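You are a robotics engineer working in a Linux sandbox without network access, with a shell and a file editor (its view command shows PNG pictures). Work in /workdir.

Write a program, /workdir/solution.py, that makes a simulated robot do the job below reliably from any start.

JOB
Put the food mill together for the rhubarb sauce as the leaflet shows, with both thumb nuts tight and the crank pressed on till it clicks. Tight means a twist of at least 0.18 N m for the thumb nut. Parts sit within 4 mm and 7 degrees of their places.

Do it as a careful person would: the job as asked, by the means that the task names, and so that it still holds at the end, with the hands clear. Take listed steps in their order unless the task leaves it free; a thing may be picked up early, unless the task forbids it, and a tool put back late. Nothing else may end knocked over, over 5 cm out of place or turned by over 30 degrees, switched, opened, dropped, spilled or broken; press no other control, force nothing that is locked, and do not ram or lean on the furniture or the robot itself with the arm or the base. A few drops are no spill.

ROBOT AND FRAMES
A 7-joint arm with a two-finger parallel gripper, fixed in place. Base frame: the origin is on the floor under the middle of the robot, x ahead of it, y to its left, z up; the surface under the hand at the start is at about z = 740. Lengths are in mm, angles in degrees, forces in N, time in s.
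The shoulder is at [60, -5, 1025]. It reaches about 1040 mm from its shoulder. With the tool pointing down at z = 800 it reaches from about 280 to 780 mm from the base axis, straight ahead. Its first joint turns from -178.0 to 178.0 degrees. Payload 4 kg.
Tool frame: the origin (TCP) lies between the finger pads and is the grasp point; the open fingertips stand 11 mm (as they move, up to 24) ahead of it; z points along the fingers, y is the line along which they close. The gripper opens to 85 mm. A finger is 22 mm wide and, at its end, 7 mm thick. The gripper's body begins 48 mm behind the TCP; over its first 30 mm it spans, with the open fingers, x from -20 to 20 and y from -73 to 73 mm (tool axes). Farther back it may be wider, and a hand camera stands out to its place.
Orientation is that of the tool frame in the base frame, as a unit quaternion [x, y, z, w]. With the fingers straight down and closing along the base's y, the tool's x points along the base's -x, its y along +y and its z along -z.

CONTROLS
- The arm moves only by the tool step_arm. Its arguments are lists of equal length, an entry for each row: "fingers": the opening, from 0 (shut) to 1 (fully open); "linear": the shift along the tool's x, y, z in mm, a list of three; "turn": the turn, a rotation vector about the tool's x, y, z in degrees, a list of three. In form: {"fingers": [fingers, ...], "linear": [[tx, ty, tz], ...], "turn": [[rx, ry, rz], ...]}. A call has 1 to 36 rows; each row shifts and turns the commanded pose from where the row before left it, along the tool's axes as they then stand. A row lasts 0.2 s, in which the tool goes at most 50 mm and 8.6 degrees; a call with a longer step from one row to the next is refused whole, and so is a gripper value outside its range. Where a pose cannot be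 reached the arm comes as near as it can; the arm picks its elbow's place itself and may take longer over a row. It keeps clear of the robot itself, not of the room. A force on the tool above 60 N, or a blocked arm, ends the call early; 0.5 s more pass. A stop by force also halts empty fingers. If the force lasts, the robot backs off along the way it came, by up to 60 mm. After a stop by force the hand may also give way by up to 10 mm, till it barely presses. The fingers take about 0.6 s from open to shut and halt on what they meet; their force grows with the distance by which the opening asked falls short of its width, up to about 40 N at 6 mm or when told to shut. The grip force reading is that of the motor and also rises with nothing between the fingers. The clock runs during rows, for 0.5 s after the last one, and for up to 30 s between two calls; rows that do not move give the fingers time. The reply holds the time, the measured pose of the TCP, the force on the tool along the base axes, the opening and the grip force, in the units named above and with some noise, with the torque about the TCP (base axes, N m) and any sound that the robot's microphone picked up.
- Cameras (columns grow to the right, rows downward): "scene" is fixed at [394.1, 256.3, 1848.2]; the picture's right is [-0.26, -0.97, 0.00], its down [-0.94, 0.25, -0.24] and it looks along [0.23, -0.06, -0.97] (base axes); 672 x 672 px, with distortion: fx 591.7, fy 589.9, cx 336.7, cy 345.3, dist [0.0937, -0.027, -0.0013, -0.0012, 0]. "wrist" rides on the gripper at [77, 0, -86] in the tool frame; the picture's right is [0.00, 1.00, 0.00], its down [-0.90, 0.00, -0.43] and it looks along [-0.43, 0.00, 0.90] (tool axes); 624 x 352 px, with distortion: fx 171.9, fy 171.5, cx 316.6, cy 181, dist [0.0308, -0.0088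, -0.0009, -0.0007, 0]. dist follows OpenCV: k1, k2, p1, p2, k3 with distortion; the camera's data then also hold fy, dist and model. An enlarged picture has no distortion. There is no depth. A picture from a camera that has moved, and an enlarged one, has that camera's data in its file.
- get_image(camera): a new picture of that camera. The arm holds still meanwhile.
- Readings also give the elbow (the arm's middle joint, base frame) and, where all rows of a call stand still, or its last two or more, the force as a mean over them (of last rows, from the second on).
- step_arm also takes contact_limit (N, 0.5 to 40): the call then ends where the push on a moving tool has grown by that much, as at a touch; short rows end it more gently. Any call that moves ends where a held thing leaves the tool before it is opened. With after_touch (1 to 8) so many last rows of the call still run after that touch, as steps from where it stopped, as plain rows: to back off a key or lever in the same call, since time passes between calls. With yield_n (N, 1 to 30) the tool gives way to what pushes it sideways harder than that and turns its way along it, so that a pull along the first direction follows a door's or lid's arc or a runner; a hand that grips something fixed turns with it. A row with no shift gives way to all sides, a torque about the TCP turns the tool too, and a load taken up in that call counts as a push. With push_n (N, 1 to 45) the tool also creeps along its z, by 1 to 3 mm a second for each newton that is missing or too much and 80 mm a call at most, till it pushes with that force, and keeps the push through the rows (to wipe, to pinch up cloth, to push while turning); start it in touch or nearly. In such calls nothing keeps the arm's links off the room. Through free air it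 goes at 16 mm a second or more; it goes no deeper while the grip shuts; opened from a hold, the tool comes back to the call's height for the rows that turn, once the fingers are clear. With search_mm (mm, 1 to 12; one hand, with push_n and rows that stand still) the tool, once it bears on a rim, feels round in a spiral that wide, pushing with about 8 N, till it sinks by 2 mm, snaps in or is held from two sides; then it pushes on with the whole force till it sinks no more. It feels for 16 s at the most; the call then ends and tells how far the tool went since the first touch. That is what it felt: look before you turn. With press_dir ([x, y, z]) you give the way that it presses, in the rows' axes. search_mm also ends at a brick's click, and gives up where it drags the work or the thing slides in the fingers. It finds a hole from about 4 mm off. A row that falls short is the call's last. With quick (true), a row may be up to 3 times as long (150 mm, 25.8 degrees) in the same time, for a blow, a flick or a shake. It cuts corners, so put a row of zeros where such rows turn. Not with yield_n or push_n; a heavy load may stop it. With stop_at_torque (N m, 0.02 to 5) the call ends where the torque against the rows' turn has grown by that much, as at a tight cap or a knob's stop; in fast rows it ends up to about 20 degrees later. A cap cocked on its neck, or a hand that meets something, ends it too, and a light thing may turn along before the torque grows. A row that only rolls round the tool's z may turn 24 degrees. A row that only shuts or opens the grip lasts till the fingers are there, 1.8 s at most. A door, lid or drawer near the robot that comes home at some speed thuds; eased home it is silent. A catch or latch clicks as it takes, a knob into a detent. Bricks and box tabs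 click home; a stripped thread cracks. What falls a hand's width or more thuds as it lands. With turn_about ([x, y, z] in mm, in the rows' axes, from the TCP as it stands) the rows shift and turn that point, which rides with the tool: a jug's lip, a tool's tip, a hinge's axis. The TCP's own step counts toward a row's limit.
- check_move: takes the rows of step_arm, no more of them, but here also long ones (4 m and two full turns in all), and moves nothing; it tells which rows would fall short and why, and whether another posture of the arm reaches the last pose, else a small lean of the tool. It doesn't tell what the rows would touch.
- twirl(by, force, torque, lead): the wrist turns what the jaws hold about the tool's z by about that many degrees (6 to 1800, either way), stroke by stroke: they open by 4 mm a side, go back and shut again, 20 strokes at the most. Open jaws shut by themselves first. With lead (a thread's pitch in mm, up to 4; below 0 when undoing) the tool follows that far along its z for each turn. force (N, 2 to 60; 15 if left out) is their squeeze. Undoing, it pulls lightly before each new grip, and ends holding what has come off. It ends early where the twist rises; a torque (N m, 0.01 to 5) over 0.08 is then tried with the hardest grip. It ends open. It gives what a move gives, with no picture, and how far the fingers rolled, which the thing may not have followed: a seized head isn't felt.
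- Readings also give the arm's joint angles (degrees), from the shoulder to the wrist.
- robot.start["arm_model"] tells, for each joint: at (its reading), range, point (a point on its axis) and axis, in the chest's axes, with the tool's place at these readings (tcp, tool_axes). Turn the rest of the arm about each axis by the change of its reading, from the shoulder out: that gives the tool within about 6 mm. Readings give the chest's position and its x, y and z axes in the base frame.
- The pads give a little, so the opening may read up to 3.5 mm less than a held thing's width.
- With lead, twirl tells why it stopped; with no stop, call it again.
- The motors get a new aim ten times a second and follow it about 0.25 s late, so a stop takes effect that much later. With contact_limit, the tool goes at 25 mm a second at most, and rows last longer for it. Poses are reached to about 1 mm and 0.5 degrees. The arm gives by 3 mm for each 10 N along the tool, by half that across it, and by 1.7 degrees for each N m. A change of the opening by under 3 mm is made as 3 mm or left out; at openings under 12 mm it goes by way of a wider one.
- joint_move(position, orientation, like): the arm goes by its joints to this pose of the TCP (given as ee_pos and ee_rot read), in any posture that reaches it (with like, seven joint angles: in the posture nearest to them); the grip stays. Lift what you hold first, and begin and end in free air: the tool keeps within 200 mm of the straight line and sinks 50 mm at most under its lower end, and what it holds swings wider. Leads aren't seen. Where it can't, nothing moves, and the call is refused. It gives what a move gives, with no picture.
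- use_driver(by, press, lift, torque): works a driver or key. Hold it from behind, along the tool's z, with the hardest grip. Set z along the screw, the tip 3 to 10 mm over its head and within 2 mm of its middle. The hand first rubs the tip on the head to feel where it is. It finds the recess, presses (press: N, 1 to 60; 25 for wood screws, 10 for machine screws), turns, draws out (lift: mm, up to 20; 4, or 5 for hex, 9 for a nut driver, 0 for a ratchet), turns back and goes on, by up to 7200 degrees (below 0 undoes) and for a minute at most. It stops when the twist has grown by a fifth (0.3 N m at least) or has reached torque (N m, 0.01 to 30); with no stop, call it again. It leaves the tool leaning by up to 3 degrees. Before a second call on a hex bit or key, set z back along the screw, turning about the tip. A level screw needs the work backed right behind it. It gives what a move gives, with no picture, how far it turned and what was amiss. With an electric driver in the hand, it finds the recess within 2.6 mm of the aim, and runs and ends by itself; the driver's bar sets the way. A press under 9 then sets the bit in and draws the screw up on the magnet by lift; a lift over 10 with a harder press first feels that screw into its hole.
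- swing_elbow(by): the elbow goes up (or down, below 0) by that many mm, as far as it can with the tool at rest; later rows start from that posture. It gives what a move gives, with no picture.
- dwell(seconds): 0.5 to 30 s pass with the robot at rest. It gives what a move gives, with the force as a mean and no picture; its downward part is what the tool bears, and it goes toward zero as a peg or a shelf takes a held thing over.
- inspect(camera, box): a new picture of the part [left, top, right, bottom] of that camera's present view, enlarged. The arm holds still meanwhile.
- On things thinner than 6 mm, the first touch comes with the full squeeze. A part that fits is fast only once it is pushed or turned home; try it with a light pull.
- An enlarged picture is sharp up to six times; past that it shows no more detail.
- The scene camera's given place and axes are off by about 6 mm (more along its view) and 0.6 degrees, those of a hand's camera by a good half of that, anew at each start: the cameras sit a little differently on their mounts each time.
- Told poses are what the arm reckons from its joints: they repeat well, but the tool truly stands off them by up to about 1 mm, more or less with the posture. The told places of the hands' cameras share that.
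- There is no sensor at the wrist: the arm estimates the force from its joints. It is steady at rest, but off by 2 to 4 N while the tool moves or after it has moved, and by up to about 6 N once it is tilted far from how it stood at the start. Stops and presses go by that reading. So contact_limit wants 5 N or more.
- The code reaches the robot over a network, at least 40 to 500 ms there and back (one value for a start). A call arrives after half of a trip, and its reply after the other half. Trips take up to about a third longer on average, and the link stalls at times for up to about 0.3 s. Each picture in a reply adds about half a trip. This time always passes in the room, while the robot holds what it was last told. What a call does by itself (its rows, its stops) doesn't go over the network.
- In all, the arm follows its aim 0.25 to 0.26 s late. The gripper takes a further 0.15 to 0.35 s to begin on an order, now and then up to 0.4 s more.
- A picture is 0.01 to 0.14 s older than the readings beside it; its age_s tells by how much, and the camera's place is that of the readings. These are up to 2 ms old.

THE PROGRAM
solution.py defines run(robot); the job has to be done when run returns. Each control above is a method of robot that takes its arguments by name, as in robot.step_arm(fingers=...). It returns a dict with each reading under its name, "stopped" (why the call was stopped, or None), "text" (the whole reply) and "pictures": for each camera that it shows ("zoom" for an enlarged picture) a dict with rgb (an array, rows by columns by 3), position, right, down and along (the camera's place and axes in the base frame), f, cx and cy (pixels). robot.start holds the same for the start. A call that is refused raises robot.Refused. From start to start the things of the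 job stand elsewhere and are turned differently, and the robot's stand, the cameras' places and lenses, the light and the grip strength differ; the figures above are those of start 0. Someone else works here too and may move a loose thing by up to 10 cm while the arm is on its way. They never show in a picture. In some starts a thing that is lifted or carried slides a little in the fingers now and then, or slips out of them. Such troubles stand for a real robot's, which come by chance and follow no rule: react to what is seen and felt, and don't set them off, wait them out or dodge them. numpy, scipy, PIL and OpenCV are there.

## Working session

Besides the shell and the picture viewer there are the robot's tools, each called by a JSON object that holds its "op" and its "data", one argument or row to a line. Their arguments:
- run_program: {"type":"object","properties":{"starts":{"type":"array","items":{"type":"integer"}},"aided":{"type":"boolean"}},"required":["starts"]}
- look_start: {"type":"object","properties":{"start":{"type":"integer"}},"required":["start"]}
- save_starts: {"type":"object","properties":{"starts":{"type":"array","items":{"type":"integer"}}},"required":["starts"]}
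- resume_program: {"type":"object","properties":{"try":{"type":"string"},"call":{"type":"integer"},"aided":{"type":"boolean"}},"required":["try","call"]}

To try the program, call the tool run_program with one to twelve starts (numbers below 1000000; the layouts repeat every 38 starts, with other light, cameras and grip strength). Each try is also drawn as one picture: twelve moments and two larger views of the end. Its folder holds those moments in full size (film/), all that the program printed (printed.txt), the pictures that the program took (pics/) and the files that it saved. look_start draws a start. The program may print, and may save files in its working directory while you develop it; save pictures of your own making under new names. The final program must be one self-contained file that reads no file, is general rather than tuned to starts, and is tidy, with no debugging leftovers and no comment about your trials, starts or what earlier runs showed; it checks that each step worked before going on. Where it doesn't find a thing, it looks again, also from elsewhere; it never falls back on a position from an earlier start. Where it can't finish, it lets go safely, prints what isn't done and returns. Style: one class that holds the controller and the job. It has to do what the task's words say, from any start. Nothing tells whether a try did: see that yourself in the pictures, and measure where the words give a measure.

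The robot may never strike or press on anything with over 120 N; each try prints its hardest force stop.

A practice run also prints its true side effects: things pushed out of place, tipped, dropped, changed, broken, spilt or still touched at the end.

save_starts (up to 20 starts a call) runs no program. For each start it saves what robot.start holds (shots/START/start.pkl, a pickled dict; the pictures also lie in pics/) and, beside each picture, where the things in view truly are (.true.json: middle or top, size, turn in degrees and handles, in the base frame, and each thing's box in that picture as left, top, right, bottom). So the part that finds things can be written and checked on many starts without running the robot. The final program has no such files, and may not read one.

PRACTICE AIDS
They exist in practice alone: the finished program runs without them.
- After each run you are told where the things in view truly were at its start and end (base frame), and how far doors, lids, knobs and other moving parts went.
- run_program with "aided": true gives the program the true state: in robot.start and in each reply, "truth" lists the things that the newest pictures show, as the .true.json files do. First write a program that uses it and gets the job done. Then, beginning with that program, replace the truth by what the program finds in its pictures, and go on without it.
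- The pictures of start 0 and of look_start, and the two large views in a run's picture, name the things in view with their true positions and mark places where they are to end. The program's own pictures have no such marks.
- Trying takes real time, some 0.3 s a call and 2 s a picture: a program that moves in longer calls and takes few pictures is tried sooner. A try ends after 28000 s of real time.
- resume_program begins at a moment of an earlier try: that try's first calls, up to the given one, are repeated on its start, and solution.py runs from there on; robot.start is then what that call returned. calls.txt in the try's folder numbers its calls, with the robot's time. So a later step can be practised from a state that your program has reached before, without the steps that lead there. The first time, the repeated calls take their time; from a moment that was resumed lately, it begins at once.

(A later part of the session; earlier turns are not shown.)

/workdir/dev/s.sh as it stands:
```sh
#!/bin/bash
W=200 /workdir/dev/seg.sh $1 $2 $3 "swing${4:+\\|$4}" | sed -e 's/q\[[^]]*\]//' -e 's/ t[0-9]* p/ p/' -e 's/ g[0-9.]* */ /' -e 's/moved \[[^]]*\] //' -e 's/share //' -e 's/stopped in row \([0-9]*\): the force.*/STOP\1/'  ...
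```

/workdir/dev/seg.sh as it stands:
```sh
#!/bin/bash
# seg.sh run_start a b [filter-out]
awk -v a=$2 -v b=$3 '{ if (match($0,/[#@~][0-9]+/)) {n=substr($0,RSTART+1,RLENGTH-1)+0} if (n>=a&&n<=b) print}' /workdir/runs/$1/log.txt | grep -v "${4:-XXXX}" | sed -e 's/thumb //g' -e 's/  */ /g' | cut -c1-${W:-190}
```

{"op": "run_program", "data": {
  "starts": [197,198,199,200,201,202,203,204,205,206,207,208]
}}

```text
start 197: the program ran to its end; ended at 1514 s after 926 calls; force stops 0; side effects: none; picture: runs/051_start197/film.png
truly, at the start (base frame, mm): mill stand middle [526.0, 146.0, 755.0], turned 29.0 degrees; mill leg middle [489.0, 330.0, 790.0], turned 87.0 degrees; mill leg middle [539.0, 327.0, 790.0], turned 87.0 degrees; mill leg middle [589.0, 324.0, 790.0], turned 87.0 degrees; sauce bowl middle [505.0, 497.0, 771.0], turned -112.0 degrees; mill pan middle [695.0, 492.0, 784.0], turned 120.0 degrees; sieve disc middle [526.0, -245.0, 759.0], turned 32.0 degrees; mill paddle middle [483.0, -31.0, 794.0], turned -95.0 degrees; mill spring middle [551.0, -161.0, 759.0], turned 85.0 degrees; mill bridge middle [720.0, -120.0, 759.0], turned -90.0 degrees; thumb nut middle [448.0, -116.0, 755.0], turned -17.0 degrees; thumb nut middle [631.0, -164.0, 756.0], turned 87.0 degrees; mill crank middle [743.0, 18.0, 755.0], turned 136.0 degrees; mill parts board middle [600.0, -120.0, 750.0], turned -90.0 degrees
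truly, at the end (base frame, mm): mill stand middle [526.0, 146.0, 755.0], turned 29.0 degrees; mill leg middle [490.0, 87.0, 795.0], turned -152.0 degrees; mill leg middle [492.0, 208.0, 794.0], turned -157.0 degrees; sauce bowl middle [526.0, 147.0, 775.0], turned -48.0 degrees; mill pan middle [522.0, 154.0, 861.0], turned 29.0 degrees; sieve disc middle [525.0, 147.0, 840.0], turned 151.0 degrees; mill paddle middle [526.0, 148.0, 878.0], turned -151.0 degrees; mill spring middle [526.0, 148.0, 871.0], turned -170.0 degrees; mill bridge middle [526.0, 147.0, 886.0], turned -151.0 degrees; thumb nut middle [591.0, 182.0, 897.0], turned -164.0 degrees; thumb nut middle [461.0, 111.0, 897.0], turned -72.0 degrees; mill crank middle [547.0, 160.0, 927.0], turned 29.0 degrees
481 Setback: the thumb nut slid in the fingers on its way
834 Setback: stopped in row 7: the held thing left the tool; the commanded pose is now the mea
926 The food mill is put together.

start 198: the program ran to its end; ended at 1511 s after 839 calls; force stops 0; side effects: none; picture: runs/051_start198/film.png
truly, at the start (base frame, mm): mill stand middle [714.0, 97.0, 755.0], turned -163.0 degrees; mill leg middle [534.0, 273.0, 790.0], turned 89.0 degrees; mill leg middle [584.0, 273.0, 790.0], turned 89.0 degrees; mill leg middle [634.0, 272.0, 790.0], turned 89.0 degrees; sauce bowl middle [540.0, 362.0, 771.0], turned 67.0 degrees; mill pan middle [754.0, 448.0, 784.0], turned 155.0 degrees; sieve disc middle [680.0, -100.0, 759.0], turned 90.0 degrees; mill paddle middle [542.0, -81.0, 793.0], turned -171.0 degrees; mill spring middle [713.0, -183.0, 759.0], turned -80.0 degrees; mill bridge middle [770.0, -170.0, 759.0], turned -90.0 degrees; thumb nut middle [722.0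, -301.0, 756.0], turned 88.0 degrees; thumb nut middle [650.0, -314.0, 749.0], turned 35.0 degrees; mill crank middle [631.0, -194.0, 760.0], turned 38.0 degrees; mill pan board middle [646.0, 372.0, 751.0], turned -91.0 degrees
truly, at the end (base frame, mm): mill stand middle [714.0, 97.0, 755.0], turned -163.0 degrees; mill leg middle [645.0, 112.0, 794.0], turned -6.0 degrees; mill leg middle [735.0, 30.0, 794.0], turned -19.0 degrees; mill leg middle [761.0, 148.0, 794.0], turned 2.0 degrees; sauce bowl middle [714.0, 97.0, 775.0], turned -96.0 degrees; mill pan middle [705.0, 99.0, 861.0], turned 77.0 degrees; sieve disc middle [713.0, 97.0, 840.0], turned -11.0 degrees; mill paddle middle [713.0, 98.0, 877.0], turned -104.0 degrees; mill spring middle [713.0, 97.0, 871.0], turned -114.0 degrees; mill bridge middle [714.0, 97.0, 886.0], turned -103.0 degrees; thumb nut middle [697.0, 25.0, 897.0], turned 69.0 degrees; thumb nut middle [730.0, 169.0, 897.0], turned 79.0 degrees; mill crank middle [719.0, 119.0, 928.0], turned 76.0 degrees
839 The food mill is put together.

start 199: the program ran to its end; ended at 1482 s after 898 calls; force stops 0; side effects: none; picture: runs/051_start199/film.png
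truly, at the start (base frame, mm): mill stand middle [516.0, 94.0, 755.0], turned 83.0 degrees; mill leg middle [408.0, 306.0, 790.0], turned 96.0 degrees; mill leg middle [458.0, 311.0, 790.0], turned 96.0 degrees; mill leg middle [508.0, 317.0, 790.0], turned 96.0 degrees; sauce bowl middle [377.0, 490.0, 771.0], turned 79.0 degrees; mill pan middle [597.0, 441.0, 784.0], turned -167.0 degrees; sieve disc middle [533.0, -195.0, 759.0], turned 104.0 degrees; mill paddle middle [363.0, -89.0, 793.0], turned 94.0 degrees; mill spring middle [340.0, -295.0, 749.0], turned -89.0 degrees; mill bridge middle [636.0, -189.0, 759.0], turned -89.0 degrees; thumb nut middle [354.0, -211.0, 751.0], turned -33.0 degrees; thumb nut middle [419.0, -230.0, 756.0], turned 155.0 degrees; mill crank middle [568.0, -302.0, 759.0], turned 139.0 degrees; mill parts board middle [516.0, -191.0, 750.0], turned -89.0 degrees
truly, at the end (base frame, mm): mill stand middle [516.0, 94.0, 755.0], turned 83.0 degrees; mill leg middle [446.0, 103.0, 794.0], turned -6.0 degrees; mill leg middle [543.0, 30.0, 794.0], turned 3.0 degrees; mill leg middle [558.0, 150.0, 794.0], turned -2.0 degrees; sauce bowl middle [516.0, 94.0, 775.0], turned 62.0 degrees; mill pan middle [507.0, 95.0, 861.0], turned 82.0 degrees; sieve disc middle [514.0, 95.0, 840.0], turned 9.0 degrees; mill paddle middle [515.0, 94.0, 877.0], turned 83.0 degrees; mill spring middle [514.0, 95.0, 871.0], turned -27.0 degrees; mill bridge middle [516.0, 93.0, 886.0], turned -98.0 degrees; thumb nut middle [506.0, 21.0, 897.0], turned 15.0 degrees; thumb nut middle [525.0, 168.0, 897.0], turned 42.0 degrees; mill crank middle [518.0, 116.0, 928.0], turned 82.0 degrees
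898 The food mill is put together.

start 200: the program ran to its end; ended at 1607 s after 853 calls; force stops 0; side effects: none; picture: runs/051_start200/film.png
truly, at the start (base frame, mm): mill stand middle [703.0, 201.0, 755.0], turned -75.0 degrees; mill leg middle [540.0, 406.0, 790.0], turned 89.0 degrees; mill leg middle [590.0, 405.0, 790.0], turned 89.0 degrees; mill leg middle [640.0, 404.0, 790.0], turned 89.0 degrees; sauce bowl middle [502.0, 553.0, 771.0], turned -60.0 degrees; mill pan middle [734.0, 525.0, 784.0], turned 78.0 degrees; sieve disc middle [640.0, -65.0, 759.0], turned 177.0 degrees; mill paddle middle [507.0, 4.0, 793.0], turned -156.0 degrees; mill spring middle [645.0, -187.0, 759.0], turned 94.0 degrees; mill bridge middle [775.0, -68.0, 759.0], turned -89.0 degrees; thumb nut middle [669.0, 49.0, 755.0], turned -52.0 degrees; thumb nut middle [581.0, -200.0, 756.0], turned -133.0 degrees; mill crank middle [593.0, 23.0, 760.0], turned -93.0 degrees; mill parts board middle [655.0, -72.0, 750.0], turned -89.0 degrees
truly, at the end (base frame, mm): mill stand middle [703.0, 201.0, 755.0], turned -75.0 degrees; mill leg middle [654.0, 250.0, 794.0], turned -131.0 degrees; mill leg middle [685.0, 133.0, 794.0], turned 6.0 degrees; sauce bowl middle [703.0, 200.0, 775.0], turned -174.0 degrees; mill pan middle [697.0, 206.0, 861.0], turned 45.0 degrees; sieve disc middle [704.0, 200.0, 840.0], turned 84.0 degrees; mill paddle middle [704.0, 201.0, 877.0], turned -137.0 degrees; mill spring middle [705.0, 201.0, 871.0], turned -14.0 degrees; mill bridge middle [704.0, 200.0, 886.0], turned -136.0 degrees; thumb nut middle [756.0, 252.0, 897.0], turned -91.0 degrees; thumb nut middle [651.0, 148.0, 897.0], turned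 -148.0 degrees; mill crank middle [688.0, 185.0, 928.0], turned -137.0 degrees
853 The food mill is put together.

start 201: the program ran to its end; ended at 1338 s after 679 calls; force stops 0; side effects: none; picture: runs/051_start201/film.png
truly, at the start (base frame, mm): mill stand middle [499.0, 194.0, 755.0], turned -89.0 degrees; mill leg middle [406.0, 407.0, 790.0], turned 96.0 degrees; mill leg middle [455.0, 412.0, 790.0], turned 96.0 degrees; mill leg middle [505.0, 417.0, 790.0], turned 96.0 degrees; sauce bowl middle [364.0, 571.0, 771.0], turned -169.0 degrees; mill pan middle [566.0, 545.0, 784.0], turned 4.0 degrees; sieve disc middle [537.0, -186.0, 759.0], turned 29.0 degrees; mill paddle middle [360.0, 0.0, 793.0], turned 18.0 degrees; mill spring middle [455.0, -201.0, 759.0], turned 127.0 degrees; mill bridge middle [620.0, -70.0, 759.0], turned -90.0 degrees; thumb nut middle [516.0, 75.0, 749.0], turned 169.0 degrees; thumb nut middle [481.0, 5.0, 756.0], turned -177.0 degrees; mill crank middle [346.0, -168.0, 755.0], turned -32.0 degrees; mill pan board middle [506.0, 518.0, 751.0], turned -84.0 degrees; food mill leaflet middle [817.0, 228.0, 873.0], turned -83.0 degrees
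truly, at the end (base frame, mm): mill stand middle [499.0, 194.0, 755.0], turned -89.0 degrees; mill leg middle [467.0, 256.0, 795.0], turned -144.0 degrees; mill leg middle [469.0, 135.0, 795.0], turned -144.0 degrees; mill leg middle [606.0, 151.0, 753.0], turned 73.0 degrees; sauce bowl middle [500.0, 195.0, 775.0], turned -127.0 degrees; mill pan middle [513.0, 205.0, 846.0], turned 34.0 degrees; sieve disc middle [537.0, -186.0, 759.0], turned 29.0 degrees; mill paddle middle [360.0, 0.0, 793.0], turned 18.0 degrees; mill spring middle [455.0, -201.0, 759.0], turned 127.0 degrees; mill bridge middle [620.0, -70.0, 759.0], turned -90.0 degrees; thumb nut middle [516.0, 75.0, 749.0], turned 169.0 degrees; thumb nut middle [481.0, 5.0, 756.0], turned -177.0 degrees; mill crank middle [346.0, -168.0, 755.0], turned -32.0 degrees; mill parts board middle [500.0, -70.0, 750.0], turned -90.0 degrees
245 Setback: the leg is no longer where it was
264 Setback: the leg is no longer where it was
318 Setback: the leg is no longer where it was
335 Setback: the leg is no longer where it was
352 Setback: the leg is no longer where it was
370 Setback: the leg is no longer where it was
531 Setback: the arm did not get there
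545 Setback: the arm did not get there
560 Setback: the arm did not get there
575 Setback: the arm did not get there
589 Setback: the arm did not get there
604 Setback: the arm did not get there
618 Setback: the arm did not get there
632 Setback: the arm did not get there
646 Setback: the arm did not get there
653 Not done: pan, sieve disc, paddle, spring, bridge, thumb nut, thumb nut, crank

start 202: the program ran to its end; ended at 1776 s after 896 calls; force stops 0; side effects: none; picture: runs/051_start202/film.png
truly, at the start (base frame, mm): mill stand middle [585.0, 207.0, 755.0], turned 12.0 degrees; mill leg middle [456.0, 391.0, 790.0], turned 92.0 degrees; mill leg middle [506.0, 392.0, 790.0], turned 92.0 degrees; mill leg middle [556.0, 394.0, 790.0], turned 92.0 degrees; sauce bowl middle [424.0, 555.0, 771.0], turned -55.0 degrees; mill pan middle [618.0, 583.0, 784.0], turned 24.0 degrees; sieve disc middle [596.0, 9.0, 759.0], turned 86.0 degrees; mill paddle middle [420.0, 73.0, 793.0], turned 173.0 degrees; mill spring middle [442.0, -132.0, 759.0], turned -87.0 degrees; mill bridge middle [680.0, -67.0, 759.0], turned -94.0 degrees; thumb nut middle [530.0, -71.0, 756.0], turned -149.0 degrees; thumb nut middle [381.0, -151.0, 748.0], turned 22.0 degrees; mill crank middle [592.0, -76.0, 760.0], turned 176.0 degrees; mill parts board middle [560.0, -58.0, 750.0], turned -94.0 degrees
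truly, at the end (base frame, mm): mill stand middle [585.0, 207.0, 755.0], turned 12.0 degrees; mill leg middle [570.0, 276.0, 794.0], turned -167.0 degrees; mill leg middle [534.0, 160.0, 795.0], turned -166.0 degrees; sauce bowl middle [586.0, 207.0, 775.0], turned 160.0 degrees; mill pan middle [584.0, 216.0, 861.0], turned 12.0 degrees; sieve disc middle [584.0, 208.0, 840.0], turned -176.0 degrees; mill paddle middle [585.0, 209.0, 877.0], turned -169.0 degrees; mill spring middle [585.0, 210.0, 871.0], turned 5.0 degrees; mill bridge middle [585.0, 208.0, 886.0], turned -168.0 degrees; thumb nut middle [513.0, 192.0, 897.0], turned -76.0 degrees; thumb nut middle [658.0, 223.0, 897.0], turned 96.0 degrees; mill crank middle [606.0, 213.0, 928.0], turned 12.0 degrees
382 Setback: the spring is no longer where it was
896 The food mill is put together.

start 203: the program ran to its end; ended at 1451 s after 875 calls; force stops 0; side effects: none; picture: runs/051_start203/film.png
truly, at the start (base frame, mm): mill stand middle [519.0, 140.0, 755.0], turned 10.0 degrees; mill leg middle [477.0, 317.0, 790.0], turned 87.0 degrees; mill leg middle [527.0, 315.0, 790.0], turned 87.0 degrees; mill leg middle [577.0, 313.0, 790.0], turned 87.0 degrees; sauce bowl middle [484.0, 431.0, 771.0], turned 4.0 degrees; mill pan middle [713.0, 495.0, 784.0], turned -39.0 degrees; sieve disc middle [620.0, -89.0, 759.0], turned 176.0 degrees; mill paddle middle [456.0, -29.0, 793.0], turned 155.0 degrees; mill spring middle [540.0, -154.0, 759.0], turned -29.0 degrees; mill bridge middle [722.0, -123.0, 759.0], turned -90.0 degrees; thumb nut middle [430.0, -119.0, 748.0], turned 90.0 degrees; thumb nut middle [497.0, -197.0, 755.0], turned 121.0 degrees; mill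 crank middle [578.0, -244.0, 759.0], turned -41.0 degrees; mill pan board middle [591.0, 412.0, 751.0], turned -93.0 degrees; mill parts board middle [602.0, -123.0, 750.0], turned -90.0 degrees
truly, at the end (base frame, mm): mill stand middle [519.0, 140.0, 755.0], turned 10.0 degrees; mill leg middle [506.0, 209.0, 794.0], turned -178.0 degrees; mill leg middle [466.0, 95.0, 794.0], turned -172.0 degrees; sauce bowl middle [519.0, 140.0, 775.0], turned 34.0 degrees; mill pan middle [512.0, 135.0, 861.0], turned 130.0 degrees; sieve disc middle [519.0, 139.0, 840.0], turned 83.0 degrees; mill paddle middle [518.0, 139.0, 877.0], turned -51.0 degrees; mill spring middle [518.0, 139.0, 871.0], turned 4.0 degrees; mill bridge middle [518.0, 141.0, 886.0], turned -50.0 degrees; thumb nut middle [567.0, 84.0, 897.0], turned 126.0 degrees; thumb nut middle [471.0, 196.0, 897.0], turned 92.0 degrees; mill crank middle [532.0, 122.0, 928.0], turned -51.0 degrees
875 The food mill is put together.

start 204: the program ran to its end; ended at 1752 s after 868 calls; force stops 0; side effects: none; picture: runs/051_start204/film.png
truly, at the start (base frame, mm): mill stand middle [582.0, 256.0, 755.0], turned 175.0 degrees; mill leg middle [422.0, 412.0, 790.0], turned 93.0 degrees; mill leg middle [472.0, 415.0, 790.0], turned 93.0 degrees; mill leg middle [522.0, 418.0, 790.0], turned 93.0 degrees; sauce bowl middle [395.0, 534.0, 771.0], turned -150.0 degrees; mill pan middle [592.0, 562.0, 784.0], turned -87.0 degrees; sieve disc middle [564.0, 100.0, 759.0], turned 175.0 degrees; mill paddle middle [365.0, 4.0, 787.0], turned -41.0 degrees; mill spring middle [531.0, 26.0, 759.0], turned 47.0 degrees; mill bridge middle [670.0, -20.0, 759.0], turned -90.0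 degrees; thumb nut middle [553.0, -151.0, 756.0], turned -148.0 degrees; thumb nut middle [459.0, -170.0, 748.0], turned 22.0 degrees; mill crank middle [621.0, -126.0, 760.0], turned 55.0 degrees; mill pan board middle [526.0, 518.0, 751.0], turned -87.0 degrees
truly, at the end (base frame, mm): mill stand middle [582.0, 256.0, 755.0], turned 175.0 degrees; mill leg middle [525.0, 296.0, 794.0], turned -126.0 degrees; mill leg middle [576.0, 186.0, 794.0], turned 7.0 degrees; mill leg middle [646.0, 285.0, 794.0], turned 19.0 degrees; sauce bowl middle [582.0, 256.0, 775.0], turned 40.0 degrees; mill pan middle [590.0, 260.0, 861.0], turned -66.0 degrees; sieve disc middle [582.0, 255.0, 840.0], turned -164.0 degrees; mill paddle middle [581.0, 255.0, 878.0], turned 111.0 degrees; mill spring middle [582.0, 254.0, 871.0], turned 65.0 degrees; mill bridge middle [582.0, 255.0, 886.0], turned 114.0 degrees; thumb nut middle [552.0, 324.0, 897.0], turned -164.0 degrees; thumb nut middle [612.0, 189.0, 897.0], turned 109.0 degrees; mill crank middle [574.0, 276.0, 928.0], turned 109.0 degrees
868 The food mill is put together.

start 205: the program ran to its end; ended at 1890 s after 908 calls; force stops 0; side effects: none; picture: runs/051_start205/film.png
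truly, at the start (base frame, mm): mill stand middle [572.0, 134.0, 755.0], turned 3.0 degrees; mill leg middle [452.0, 327.0, 790.0], turned 92.0 degrees; mill leg middle [502.0, 329.0, 790.0], turned 92.0 degrees; mill leg middle [552.0, 330.0, 790.0], turned 92.0 degrees; sauce bowl middle [428.0, 455.0, 771.0], turned 171.0 degrees; mill pan middle [639.0, 507.0, 784.0], turned -48.0 degrees; sieve disc middle [584.0, -139.0, 759.0], turned 93.0 degrees; mill paddle middle [403.0, 4.0, 793.0], turned 52.0 degrees; mill spring middle [384.0, -227.0, 751.0], turned -52.0 degrees; mill bridge middle [670.0, -120.0, 759.0], turned -90.0 degrees; thumb nut middle [581.0, -263.0, 751.0], turned -8.0 degrees; thumb nut middle [468.0, -262.0, 752.0], turned -70.0 degrees; mill crank middle [648.0, -247.0, 760.0], turned -164.0 degrees; mill parts board middle [550.0, -120.0, 750.0], turned -90.0 degrees
truly, at the end (base frame, mm): mill stand middle [572.0, 134.0, 755.0], turned 3.0 degrees; mill leg middle [568.0, 205.0, 794.0], turned -175.0 degrees; mill leg middle [514.0, 97.0, 795.0], turned -167.0 degrees; sauce bowl middle [573.0, 135.0, 775.0], turned -135.0 degrees; mill pan middle [572.0, 143.0, 861.0], turned 3.0 degrees; sieve disc middle [572.0, 135.0, 840.0], turned -175.0 degrees; mill paddle middle [573.0, 135.0, 878.0], turned 4.0 degrees; mill spring middle [573.0, 135.0, 871.0], turned 43.0 degrees; mill bridge middle [573.0, 135.0, 886.0], turned -177.0 degrees; thumb nut middle [646.0, 139.0, 897.0], turned 22.0 degrees; thumb nut middle [499.0, 131.0, 897.0], turned -48.0 degrees; mill crank middle [595.0, 137.0, 928.0], turned 4.0 degrees
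908 The food mill is put together.

start 206: the program ran to its end; ended at 1633 s after 913 calls; force stops 0; side effects: none; picture: runs/051_start206/film.png
truly, at the start (base frame, mm): mill stand middle [667.0, 144.0, 755.0], turned 98.0 degrees; mill leg middle [505.0, 316.0, 790.0], turned 93.0 degrees; mill leg middle [555.0, 319.0, 790.0], turned 93.0 degrees; mill leg middle [605.0, 322.0, 790.0], turned 93.0 degrees; sauce bowl middle [456.0, 449.0, 771.0], turned 10.0 degrees; mill pan middle [638.0, 544.0, 784.0], turned 77.0 degrees; sieve disc middle [630.0, -50.0, 759.0], turned 90.0 degrees; mill paddle middle [515.0, -50.0, 793.0], turned -90.0 degrees; mill spring middle [427.0, -69.0, 749.0], turned -90.0 degrees; mill bridge middle [720.0, -120.0, 759.0], turned -90.0 degrees; thumb nut middle [534.0, -266.0, 749.0], turned -27.0 degrees; thumb nut middle [450.0, -123.0, 756.0], turned -138.0 degrees; mill crank middle [649.0, -172.0, 760.0], turned -2.0 degrees; mill parts board middle [600.0, -120.0, 750.0], turned -90.0 degrees
truly, at the end (base frame, mm): mill stand middle [667.0, 144.0, 755.0], turned 98.0 degrees; mill leg middle [598.0, 134.0, 794.0], turned -9.0 degrees; mill leg middle [692.0, 210.0, 794.0], turned 4.0 degrees; sauce bowl middle [667.0, 145.0, 775.0], turned -158.0 degrees; mill pan middle [670.0, 152.0, 861.0], turned -21.0 degrees; sieve disc middle [667.0, 145.0, 840.0], turned 159.0 degrees; mill paddle middle [667.0, 145.0, 877.0], turned 159.0 degrees; mill spring middle [666.0, 145.0, 871.0], turned 108.0 degrees; mill bridge middle [667.0, 145.0, 886.0], turned 159.0 degrees; thumb nut middle [598.0, 171.0, 897.0], turned 64.0 degrees; thumb nut middle [736.0, 118.0, 897.0], turned 137.0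 degrees; mill crank middle [687.0, 137.0, 928.0], turned -22.0 degrees
377 Setback: stopped in row 4: the held thing left the tool; the commanded pose is now the mea
913 The food mill is put together.

start 207: the program ran to its end; ended at 1740 s after 1000 calls; force stops 0; side effects: none; picture: runs/051_start207/film.png
truly, at the start (base frame, mm): mill stand middle [538.0, 208.0, 755.0], turned -83.0 degrees; mill leg middle [440.0, 382.0, 790.0], turned 93.0 degrees; mill leg middle [490.0, 385.0, 790.0], turned 93.0 degrees; mill leg middle [540.0, 387.0, 790.0], turned 93.0 degrees; sauce bowl middle [435.0, 555.0, 771.0], turned -63.0 degrees; mill pan middle [613.0, 611.0, 784.0], turned -13.0 degrees; sieve disc middle [605.0, -52.0, 759.0], turned -169.0 degrees; mill paddle middle [382.0, -19.0, 784.0], turned -100.0 degrees; mill spring middle [560.0, -216.0, 759.0], turned 89.0 degrees; mill bridge middle [688.0, -96.0, 759.0], turned -90.0 degrees; thumb nut middle [487.0, 79.0, 748.0], turned 3.0 degrees; thumb nut middle [535.0, 77.0, 748.0], turned -52.0 degrees; mill crank middle [638.0, -216.0, 760.0], turned -161.0 degrees; mill parts board middle [568.0, -95.0, 750.0], turned -90.0 degrees
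truly, at the end (base frame, mm): mill stand middle [538.0, 208.0, 755.0], turned -83.0 degrees; mill leg middle [495.0, 263.0, 794.0], turned -142.0 degrees; mill leg middle [511.0, 143.0, 794.0], turned -134.0 degrees; sauce bowl middle [539.0, 208.0, 775.0], turned 52.0 degrees; mill pan middle [533.0, 214.0, 861.0], turned 38.0 degrees; sieve disc middle [538.0, 208.0, 840.0], turned -41.0 degrees; mill paddle middle [539.0, 208.0, 877.0], turned 41.0 degrees; mill spring middle [539.0, 208.0, 871.0], turned 41.0 degrees; mill bridge middle [538.0, 208.0, 886.0], turned -142.0 degrees; thumb nut middle [479.0, 162.0, 897.0], turned 157.0 degrees; thumb nut middle [596.0, 253.0, 897.0], turned 37.0 degrees; mill crank middle [555.0, 223.0, 928.0], turned 42.0 degrees
538 Setback: the thumb nut did not go in
582 Setback: stopped in row 6: the held thing left the tool; the commanded pose is now the mea
1000 The food mill is put together.

start 208: the program ran to its end; ended at 1740 s after 996 calls; force stops 0; side effects: none; picture: runs/051_start208/film.png
truly, at the start (base frame, mm): mill stand middle [512.0, 110.0, 755.0], turned -88.0 degrees; mill leg middle [400.0, 259.0, 790.0], turned 90.0 degrees; mill leg middle [450.0, 259.0, 790.0], turned 90.0 degrees; mill leg middle [500.0, 259.0, 790.0], turned 90.0 degrees; sauce bowl middle [368.0, 380.0, 771.0], turned -107.0 degrees; mill pan middle [578.0, 431.0, 784.0], turned -176.0 degrees; sieve disc middle [538.0, -58.0, 759.0], turned 5.0 degrees; mill paddle middle [370.0, -42.0, 793.0], turned -100.0 degrees; mill spring middle [428.0, -196.0, 759.0], turned -80.0 degrees; mill bridge middle [620.0, -170.0, 759.0], turned -90.0 degrees; thumb nut middle [359.0, -188.0, 756.0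], turned -49.0 degrees; thumb nut middle [475.0, -320.0, 748.0], turned 76.0 degrees; mill crank middle [488.0, -262.0, 760.0], turned -137.0 degrees; mill pan board middle [510.0, 359.0, 751.0], turned -90.0 degrees; food mill leaflet middle [826.0, 181.0, 873.0], turned -80.0 degrees
truly, at the end (base frame, mm): mill stand middle [512.0, 110.0, 755.0], turned -88.0 degrees; mill leg middle [582.0, 113.0, 794.0], turned -150.0 degrees; mill leg middle [480.0, 48.0, 795.0], turned -13.0 degrees; mill leg middle [474.0, 169.0, 794.0], turned -148.0 degrees; sauce bowl middle [512.0, 110.0, 775.0], turned -80.0 degrees; mill pan middle [507.0, 117.0, 861.0], turned 32.0 degrees; sieve disc middle [512.0, 109.0, 840.0], turned 130.0 degrees; mill paddle middle [513.0, 109.0, 878.0], turned -143.0 degrees; mill spring middle [513.0, 108.0, 871.0], turned 50.0 degrees; mill bridge middle [513.0, 110.0, 886.0], turned -147.0 degrees; thumb nut middle [449.0, 70.0, 897.0], turned -70.0 degrees; thumb nut middle [574.0, 149.0, 897.0], turned -146.0 degrees; mill crank middle [531.0, 122.0, 928.0], turned 37.0 degrees
486 Setback: the thumb nut did not go in
546 Setback: the thumb nut slid in the fingers on its way
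749 Setback: the thumb nut did not go in
996 The food mill is put together.
```

```bash
cd /workdir && dev/s.sh 051_start201 60 270 | grep -v "^  #.* travel\|^  #.* rise" | head -120
```

```text
@61 survey leaflet 0.84 [715 224] t0; board 0.70 [478 -43] t0; board 0.59 [492 530] t0; stand 0.75 [484 207] t0; pan 0.79 [553 550
@68 measure stand 0.86 at [499.3 194.7 755.1] tilt 0.0 yaw 31.1 
== begin 0 bowl call 68 rt 289 cpu 43
@74 measure stand 0.87 at [499.1 194.9 755. ] tilt 0.0 yaw 31.2 
@81 measure bowl 0.96 at [363.5 571.3 770.9] tilt 0.2 yaw -1.1 
 #82 set_fingers p[313.2,525.0,907.9] F[1.9,2.6,1.6] w16.4 
 #86 reach_for p[413.6,561.3,796.1] F[0.9,0.9,3.9] w16.4 cont=9
 #87 set_fingers p[413.4,561.3,797.5] F[1.2,1.7,7.3] w6.3 
@87 pre bowl 0.98 at [363.4 571. 770.9] tilt 0.0 yaw -11.1 
 #88 rise p[413.5,560.6,829.3] F[2.7,2.6,2.1] w6.3 
@89 hold bowl 0.89 at [365.1 569.6 801.6] tilt 1.4 yaw -10.7 
 ih [-0.19 1.38 0.41 -1.3 -0.21 -0.33] pitch 0 bite 11 lean 12
@97 mill stand 0.70 at [499.4 194.5 755.4] tilt 0.0 yaw 31.3 
@98 hold bowl 0.92 at [498.8 194.7 804.9] tilt 0.2 yaw 31.0 
 ih [-0.19 1.27 0.48 -1.43 -0.17 -0.35] pitch 0 bite 11 lean 13
 #99 insert p[541.9,220.7,825.3] F[1.5,0.0,1.8] w6.3 
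 #100 insert p[542.5,221.0,808.2] F[2.7,1.0,3.7] w6.3 cont=8
 #101 feel_in p[542.6,221.0,801.2] F[3.0,2.9,7.5] w6.3 cont=7
 #102 set_fingers p[542.0,220.9,799.2] F[2.5,1.9,3.2] w16.1 
 #103 let_go p[551.2,226.2,842.9] F[1.8,2.0,1.0] w16.1 
@109 measure bowl 0.98 at [499.8 195.6 774.8] tilt 0.1 yaw 33.6 
== begin 1 leg call 109 rt 341 cpu 46
@115 measure stand 0.88 at [499.1 194.3 754.7] tilt 0.0 yaw 31.2 
@121 measure leg 0.82 at [405.9 408. 790.8] tilt 0.9 yaw -0.0 
 #122 set_fingers p[443.2,374.2,913.8] F[1.8,2.7,1.8] w26.9 
 #126 reach_for p[406.0,407.6,832.5] F[1.0,1.6,2.6] w26.9 cont=9
 #127 set_fingers p[406.1,407.6,832.5] F[1.0,1.5,2.8] w14.0 
@127 pre leg 0.89 at [405.8 407.4 790.8] tilt 0.0 yaw -90.0 
 #128 rise p[406.3,407.2,864.9] F[1.9,2.7,3.0] w14.0 
@129 hold leg 0.85 at [406. 407.3 823.4] tilt 0.2 yaw -90.0 
 ih [-0.22 0.01 -0.24 -0. -0.14 -0.09] pitch 0 bite 12 lean 0
@135 mill stand 0.79 at [500. 194.7 755.8] tilt 0.0 yaw 31.4 
@136 hold leg 0.82 at [462.9 254.2 830.3] tilt 0.1 yaw 31.0 
 ih [-0.22 0.01 -0.5 0.04 -0.21 -0.1 ] pitch 0 bite 12 lean 0
 #137 insert p[462.9,254.3,864.8] F[1.1,2.1,2.7] w14.0 
 #138 insert p[462.6,254.3,857.0] F[2.8,-0.1,3.0] w14.0 cont=8
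 #139 feel_in p[463.1,254.7,836.4] F[1.3,0.9,8.6] w14.0 cont=7
 #140 set_fingers p[463.0,254.6,836.5] F[1.8,0.9,2.6] w26.2 
 #141 rise p[462.7,254.4,881.4] F[-0.1,-0.2,2.8] w26.2 
@147 measure leg 0.92 at [463.4 254.4 794.7] tilt 0.1 yaw 33.2 
== begin 2 leg call 147 rt 391 cpu 48
@153 measure stand 0.84 at [499.1 194.2 754.8] tilt 0.0 yaw 31.2 
@159 measure leg 0.83 at [455.7 413.1 790.9] tilt 1.0 yaw -0.0 
 #160 set_fingers p[490.7,375.4,913.9] F[1.0,1.0,3.4] w26.2 
 #164 reach_for p[455.8,412.5,831.9] F[-0.2,0.9,3.3] w26.2 cont=9
 #165 set_fingers p[455.8,412.5,832.3] F[-0.2,0.8,3.7] w14.0 
@165 pre leg 0.88 at [455.4 412.4 790.9] tilt 0.0 yaw -90.0 
 #166 rise p[456.0,412.4,864.9] F[2.8,1.5,2.9] w14.0 
@167 hold leg 0.86 at [455.6 412.4 823.1] tilt 0.0 yaw -90.0 
 ih [-0.37 0.02 0.03 -0.11 0.01 0.09] pitch 0 bite 12 lean 0
@177 mill stand 0.82 at [499.1 194.5 755.2] tilt 0.0 yaw 31.2 
@178 hold leg 0.81 at [465.2 132.3 830.2] tilt 0.2 yaw 31.4 
 ih [-0.37 0.03 0.11 -0.11 -0.11 0.06] pitch 0 bite 12 lean 0
 #179 insert p[465.1,132.7,865.9] F[2.1,2.4,3.5] w13.6 
 #180 insert p[465.4,132.9,858.3] F[1.9,2.0,1.9] w13.6 cont=8
 #181 feel_in p[465.5,133.4,836.4] F[1.2,1.1,6.0] w13.6 cont=7
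 #182 set_fingers p[465.4,133.3,836.4] F[2.0,1.3,1.6] w26.2 
 #183 rise p[465.8,133.2,882.5] F[1.9,1.9,2.5] w26.2 
@189 measure leg 0.91 at [465.7 132.7 794.7] tilt 0.1 yaw 29.5 
== begin 3 leg call 189 rt 447 cpu 50
@195 measure stand 0.81 at [499.1 194.3 754.7] tilt 0.0 yaw 31.2 
@201 measure leg 0.46 at [495.1 422.2 796.6] tilt 163.4 yaw 155.6 
 #REFUSED joint_move it found no way there; nothing moved [-45. -12. -0. 114. 0. 78. 0.]
@221 survey stand 0.75 [499 194] t0; leaflet 0.84 [715 224] t0; board 0.69 [478 -43] t0; board 0.66 [492 530] t0; pan 0.79 [553 55
@235 survey stand 0.75 [499 194] t0; leaflet 0.84 [715 224] t0; board 0.69 [478 -43] t0; board 0.66 [492 530] t0; pan 0.79 [553 55
@241 measure leg 0.66 at [ 457.4 -205.3 797.5] tilt 13.6 yaw 1.3 
 #242 set_fingers p[401.7,-153.9,914.0] F[2.3,3.1,3.6] w26.2 
@245 take leg 0.21 at [ 456.7 -204.5 797.5] tilt 13.6 yaw -178.7 
Setback: the leg is no longer where it was
 #246 rise p[462.4,-208.8,931.2] F[0.8,1.4,2.9] w26.2 
== begin 3 leg call 246 rt 522 cpu 70
@253 measure stand 0.82 at [499.3 194.8 755. ] tilt 0.0 yaw 31.1 
@260 measure leg 0.66 at [ 446.4 -201.8 797.1] tilt 11.9 yaw -0.2 
 #261 set_fingers p[434.2,-142.4,921.0] F[1.0,2.1,3.7] w26.2 
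@264 take leg 0.24 at [ 445.9 -201.2 797.1] tilt 11.9 yaw -89.6 
Setback: the leg is no longer where it was
 #265 rise p[428.9,-203.4,914.6] F[-0.4,3.2,1.5] w26.2 
== begin 3 leg call 265 rt 544 cpu 73
```

View /workdir/runs/051_start201/film.png

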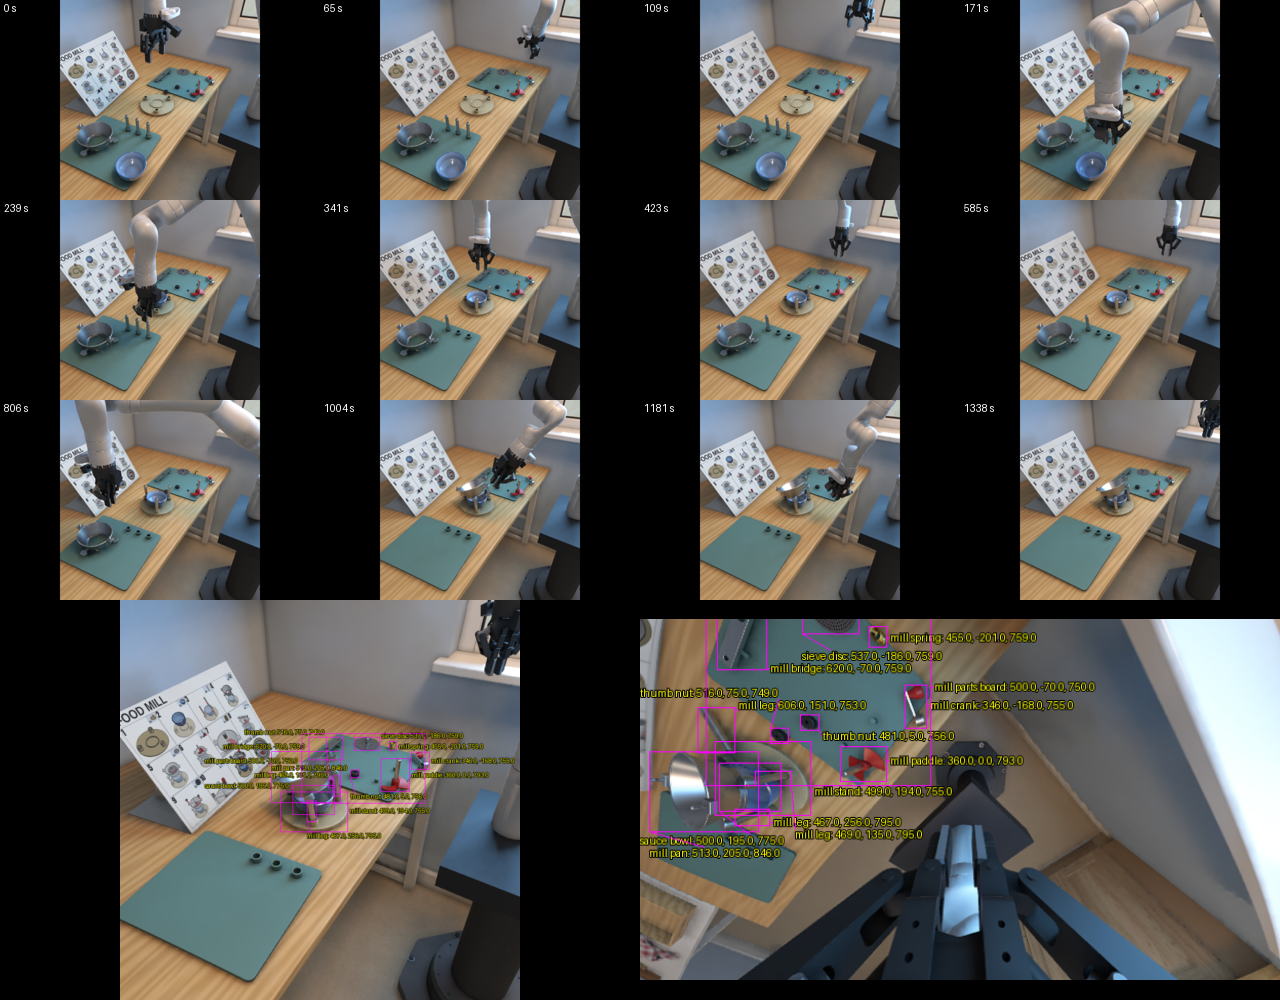

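```bash
cd /workdir && dev/s.sh 051_start201 265 535 | grep -v "^  #.* travel\|^ #.* rise" | head -120; ls runs/051_start201/v | grep -v pkl | sed -n 1,200p | tr '\n' ' ' | cut -c1-3000
```

```text
== begin 3 leg call 265 rt 544 cpu 73
@271 measure stand 0.77 at [499.1 194.5 755.1] tilt 0.0 yaw 31.2 
@277 measure leg 0.51 at [ 448.4 -207.8 789.7] tilt 169.6 yaw -71.1 
 #REFUSED joint_move it found no way there; nothing moved [-45. -12. -0. 114. 0. 78. 0.]
@294 survey stand 0.75 [499 195] t0; leaflet 0.84 [715 224] t0; board 0.69 [478 -43] t0; board 0.66 [492 530] t0; pan 0.79 [553 55
@308 survey stand 0.75 [499 195] t0; leaflet 0.84 [715 224] t0; board 0.69 [478 -43] t0; board 0.66 [492 530] t0; pan 0.79 [553 55
@314 measure leg 0.61 at [ 457.5 -205.4 794.6] tilt 13.2 yaw 1.4 
 #315 set_fingers p[401.8,-153.9,913.9] F[1.9,0.3,1.9] w26.2 
@318 take leg 0.17 at [ 457.6 -206. 794.6] tilt 13.2 yaw -168.9 
Setback: the leg is no longer where it was
== begin 3 leg call 319 rt 619 cpu 93
@325 measure stand 0.80 at [499.3 194.4 755.1] tilt 0.0 yaw 31.1 
@331 measure leg 0.61 at [ 461.5 -198.2 797. ] tilt 15.6 yaw -0.9 
 #332 set_fingers p[397.2,-177.9,918.3] F[0.6,1.2,2.1] w26.2 
@335 take leg 0.20 at [ 461.4 -198.1 797. ] tilt 15.6 yaw -89.4 
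Setback: the leg is no longer where it was
== begin 3 leg call 336 rt 638 cpu 96
@342 measure stand 0.81 at [499.2 194.5 755.2] tilt 0.0 yaw 31.2 
@348 measure leg 0.65 at [ 451.5 -206.2 797.7] tilt 164.3 yaw -83.3 
 #349 set_fingers p[400.3,-171.6,920.5] F[2.2,1.7,0.7] w26.2 
@352 take leg 0.18 at [ 451.5 -206.8 797.7] tilt 15.7 yaw -34.4 
Setback: the leg is no longer where it was
== begin 3 leg call 353 rt 658 cpu 98
@359 measure stand 0.78 at [499.2 194.4 755.2] tilt 0.0 yaw 31.2 
@366 measure leg 0.67 at [ 458.6 -194.8 796.8] tilt 12.4 yaw 1.1 
 #367 set_fingers p[389.6,-248.6,916.6] F[0.2,3.8,2.1] w26.2 
@370 take leg 0.18 at [ 458.5 -195.7 796.8] tilt 12.4 yaw -87.6 
Setback: the leg is no longer where it was
== begin 3 leg call 371 rt 681 cpu 101
@377 measure stand 0.81 at [499.2 194.5 755. ] tilt 0.0 yaw 31.2 
@383 measure leg 0.54 at [ 463.1 -195.6 798.7] tilt 14.1 yaw -82.9 
 #REFUSED joint_move it found no way there; nothing moved [-45. -12. -0. 114. 0. 78. 0.]
@400 survey stand 0.75 [499 194] t0; leaflet 0.84 [715 224] t0; board 0.68 [478 -43] t0; board 0.66 [492 530] t0; pan 0.79 [553 55
@414 survey stand 0.75 [499 194] t0; leaflet 0.84 [715 224] t0; board 0.68 [478 -43] t0; board 0.66 [492 530] t0; pan 0.79 [553 55
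@431 survey stand 0.75 [499 194] t0; leaflet 0.84 [715 224] t0; board 0.68 [478 -43] t0; board 0.66 [492 530] t0; pan 0.79 [553 55
@438 measure leg 0.89 at [504.5 417. 790.8] tilt 0.8 yaw 2.3 
 #439 set_fingers p[497.7,348.9,913.5] F[2.0,2.1,1.9] w26.2 
 #443 reach_for p[504.9,417.3,832.3] F[3.1,2.1,0.8] w26.2 cont=9
 #444 set_fingers p[504.9,417.3,832.6] F[3.2,2.2,1.0] w14.0 
@444 pre leg 0.88 at [505.1 417.2 790.8] tilt 0.0 yaw -87.7 
@446 hold leg 0.89 at [504.8 417.2 803.4] tilt 0.4 yaw -87.7 
 ih [ 0.2 -0.05 19.85 0.3 -0.37 -0.01] pitch 0 bite 12 lean 0
@452 mill stand 0.79 at [499.2 193.7 754.9] tilt 0.0 yaw 31.3 
@453 hold leg 0.73 at [565.8 201.2 831.8] tilt 7.5 yaw 31.3 
 ih [ 2.75 -0.07 18.81 0.35 7. -0.19] pitch 0 bite 12 lean 1
 #454 insert p[568.9,196.2,885.4] F[3.0,4.0,2.1] w13.6 
 #455 insert p[568.3,196.6,877.2] F[2.9,1.8,2.0] w13.6 cont=8
 #456 feel_in p[568.7,197.3,873.5] F[1.5,3.3,2.1] w13.6 cont=7 STOP9
 #457 feel_in p[568.3,196.0,875.8] F[3.0,2.8,1.3] w13.6 
 #458 feel_in p[569.3,196.8,873.6] F[0.8,1.8,1.1] w13.6 cont=8 STOP8
 #459 feel_in p[568.6,196.5,875.3] F[1.3,-0.4,1.7] w13.6 
 #460 feel_in p[568.8,196.3,873.6] F[3.7,1.2,2.5] w13.6 cont=8 STOP7
 #461 feel_in p[567.4,196.7,875.4] F[1.0,2.3,0.7] w13.6 
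 #462 feel_in p[567.3,197.2,873.3] F[0.0,2.7,0.8] w13.6 cont=8 STOP7
 #463 feel_in p[569.3,197.3,875.6] F[3.1,1.2,3.1] w13.6 
 #464 feel_in p[569.6,197.8,873.1] F[1.4,3.8,3.3] w13.6 cont=8 STOP7
 #465 feel_in p[568.1,196.0,875.0] F[0.6,2.0,1.8] w13.6 
 #466 feel_in p[567.5,196.1,873.0] F[2.7,3.3,3.2] w13.6 cont=8 STOP8
 #467 feel_in p[568.2,197.9,875.0] F[2.6,1.6,2.4] w13.6 
 #468 feel_in p[568.6,198.3,873.0] F[1.4,3.7,1.8] w14.0 cont=8 STOP9
 #469 feel_in p[568.5,194.9,875.0] F[1.4,2.8,1.7] w14.0 
 #470 feel_in p[568.7,194.9,854.1] F[1.2,2.0,4.4] w13.6 cont=8
 #471 set_fingers p[568.7,194.9,853.0] F[0.7,1.5,2.4] w26.2 
@478 measure leg 0.75 at [568.7 193.3 793.8] tilt 1.8 yaw 33.5 
== begin 4 pan call 478 rt 824 cpu 121
@484 measure stand 0.77 at [499. 194.3 754.7] tilt 0.0 yaw 31.3 
@490 measure pan 0.83 at [566.8 536.7 784. ] tilt 0.0 yaw 4.2 
 #491 set_fingers p[512.0,481.0,951.5] F[1.9,1.4,1.1] w15.7 
 #495 reach_for p[591.6,478.3,800.4] F[2.6,2.8,1.6] w15.7 cont=9
 #496 set_fingers p[591.9,478.3,800.9] F[2.4,3.0,1.5] w3.8 
@496 pre pan 0.77 at [566.2 536.7 784. ] tilt 0.0 yaw 4.2 
@498 hold pan 0.70 at [567.3 535.5 814.2] tilt 3.3 yaw 4.8 
 ih [ 0.72 0.8 -0.88 -2.71 1.22 -1.19] pitch 0 bite 14 lean 24
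@506 mill stand 0.63 at [498.9 194.3 754.4] tilt 0.0 yaw 31.1 
@507 hold pan 0.76 at [497.8 193.9 889.8] tilt 0.3 yaw 31.9 
 ih [ 0.69 0.38 0.28 -2.77 0.85 -1.59] pitch 0 bite 14 lean 27
 #508 insert p[548.4,153.6,901.2] F[-0.8,3.1,-0.7] w3.8 
 #509 insert p[548.8,153.8,893.7] F[1.5,3.5,0.6] w3.8 cont=8
 #510 feel_in p[548.5,154.2,875.6] F[1.4,2.8,-1.4] w3.8 cont=7
 #511 set_fingers p[548.8,154.0,875.5] F[2.6,3.0,-0.1] w15.0 
 #512 let_go p[564.5,141.6,916.1] F[2.3,1.4,0.3] w14.7 
@518 measure pan 0.22 at [496.5 197.7 857.9] tilt 4.6 yaw 25.7 
@518 measure pan 0.40 at [514.6 198.5 849.5] tilt 14.9 yaw -88.8 
 #REFUSED joint_move it found no way there; nothing moved [ 109. 18. 81. 134. -45. 18. -104.]
@528 measure stand 0.77 at [499.7 194.8 755.3] tilt 0.0 yaw 31.0 
 #REFUSED joint_move it found no way there; nothing moved [ 110. 18. 81. 134. -45. 17. -105.]
Setback: the arm did not et there
== begin 4 pan call 532 rt 920 cpu 138
0068_measure_stand0.jpg 0068_measure_stand1.jpg 0074_measure_stand0.jpg 0074_measure_stand1.jpg 0081_measure_bowl0.jpg 0081_measure_bowl1.jpg 0087_pre_bowl0.jpg 0089_hold_bowl0.jpg 0097_mill_stand0.jpg 0098_hold_bowl0.jpg 0109_measure_bowl0.jpg 0109_measure_bowl1.jpg 0115_measure_stand0.jpg 0115_measure_stand1.jpg 0121_measure_leg0.jpg 0121_measure_leg1.jpg 0127_pre_leg0.jpg 0129_hold_leg0.jpg 0135_mill_stand0.jpg 0136_hold_leg0.jpg 0147_measure_leg0.jpg 0147_measure_leg1.jpg 0153_measure_stand0.jpg 0153_measure_stand1.jpg 0159_measure_leg0.jpg 0159_measure_leg1.jpg 0165_pre_leg0.jpg 0167_hold_leg0.jpg 0177_mill_stand0.jpg 0178_hold_leg0.jpg 0189_measure_leg0.jpg 0189_measure_leg1.jpg 0195_measure_stand0.jpg 0195_measure_stand1.jpg 0201_measure_leg0.jpg 0201_measure_leg1.jpg 0241_measure_leg0.jpg 0241_measure_leg1.jpg 0245_take_leg0.jpg 0253_measure_stand0.jpg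 0253_measure_stand1.jpg 0260_measure_leg0.jpg 0260_measure_leg1.jpg 0264_take_leg0.jpg 0271_measure_stand0.jpg 0271_measure_stand1.jpg 0277_measure_leg0.jpg 0277_measure_leg1.jpg 0314_measure_leg0.jpg 0314_measure_leg1.jpg 0318_take_leg0.jpg 0325_measure_stand0.jpg 0325_measure_stand1.jpg 0331_measure_leg0.jpg 0331_measure_leg1.jpg 0335_take_leg0.jpg 0342_measure_stand0.jpg 0342_measure_stand1.jpg 0348_measure_leg0.jpg 0348_measure_leg1.jpg 0352_take_leg0.jpg 0359_measure_stand0.jpg 0359_measure_stand1.jpg 0366_measure_leg0.jpg 0366_measure_leg1.jpg 0370_take_leg0.jpg 0377_measure_stand0.jpg 0377_measure_stand1.jpg 0383_measure_leg0.jpg 0383_measure_leg1.jpg 0438_measure_leg0.jpg 0438_measure_leg1.jpg 0444_pre_leg0.jpg 0446_hold_leg0.jpg 0452_mill_stand0.jpg 0453_hold_leg0.jpg 0478_measure_leg0.jpg 0478_measure_leg1.jpg 0484_measure_stand0.jpg 0484_measure_stand1.jpg 0490_measure_pan0.jpg 0490_measure_pan1.jpg 0496_pre_pan0.jpg 0498_hold_pan0.jpg 0506_mill_stand0.jpg 0507_hold_pan0.jpg 0518_measure_pan0.jpg 0518_measure_pan1.jpg 0528_measure_stand0.jpg 0528_measure_stand1.jpg 0542_measure_stand0.jpg 0542_measure_stand1.jpg 0557_measure_stand0.jpg 0557_measure_stand1.jpg 0572_measure_stand0.jpg 0572_measure_stand1.jpg 0586_measure_stand0.jpg 0586_measure_stand1.jpg 0601_measure_stand0.jpg 0601_measure_stand1.jpg 0615_measure_stand0.jpg 0615_measure_stand1.jpg 0629_measure_stand0.jpg 0629_measure_stand1.jpg 0643_measure_stand0.jpg 0643_measure_stand1.jpg 
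```

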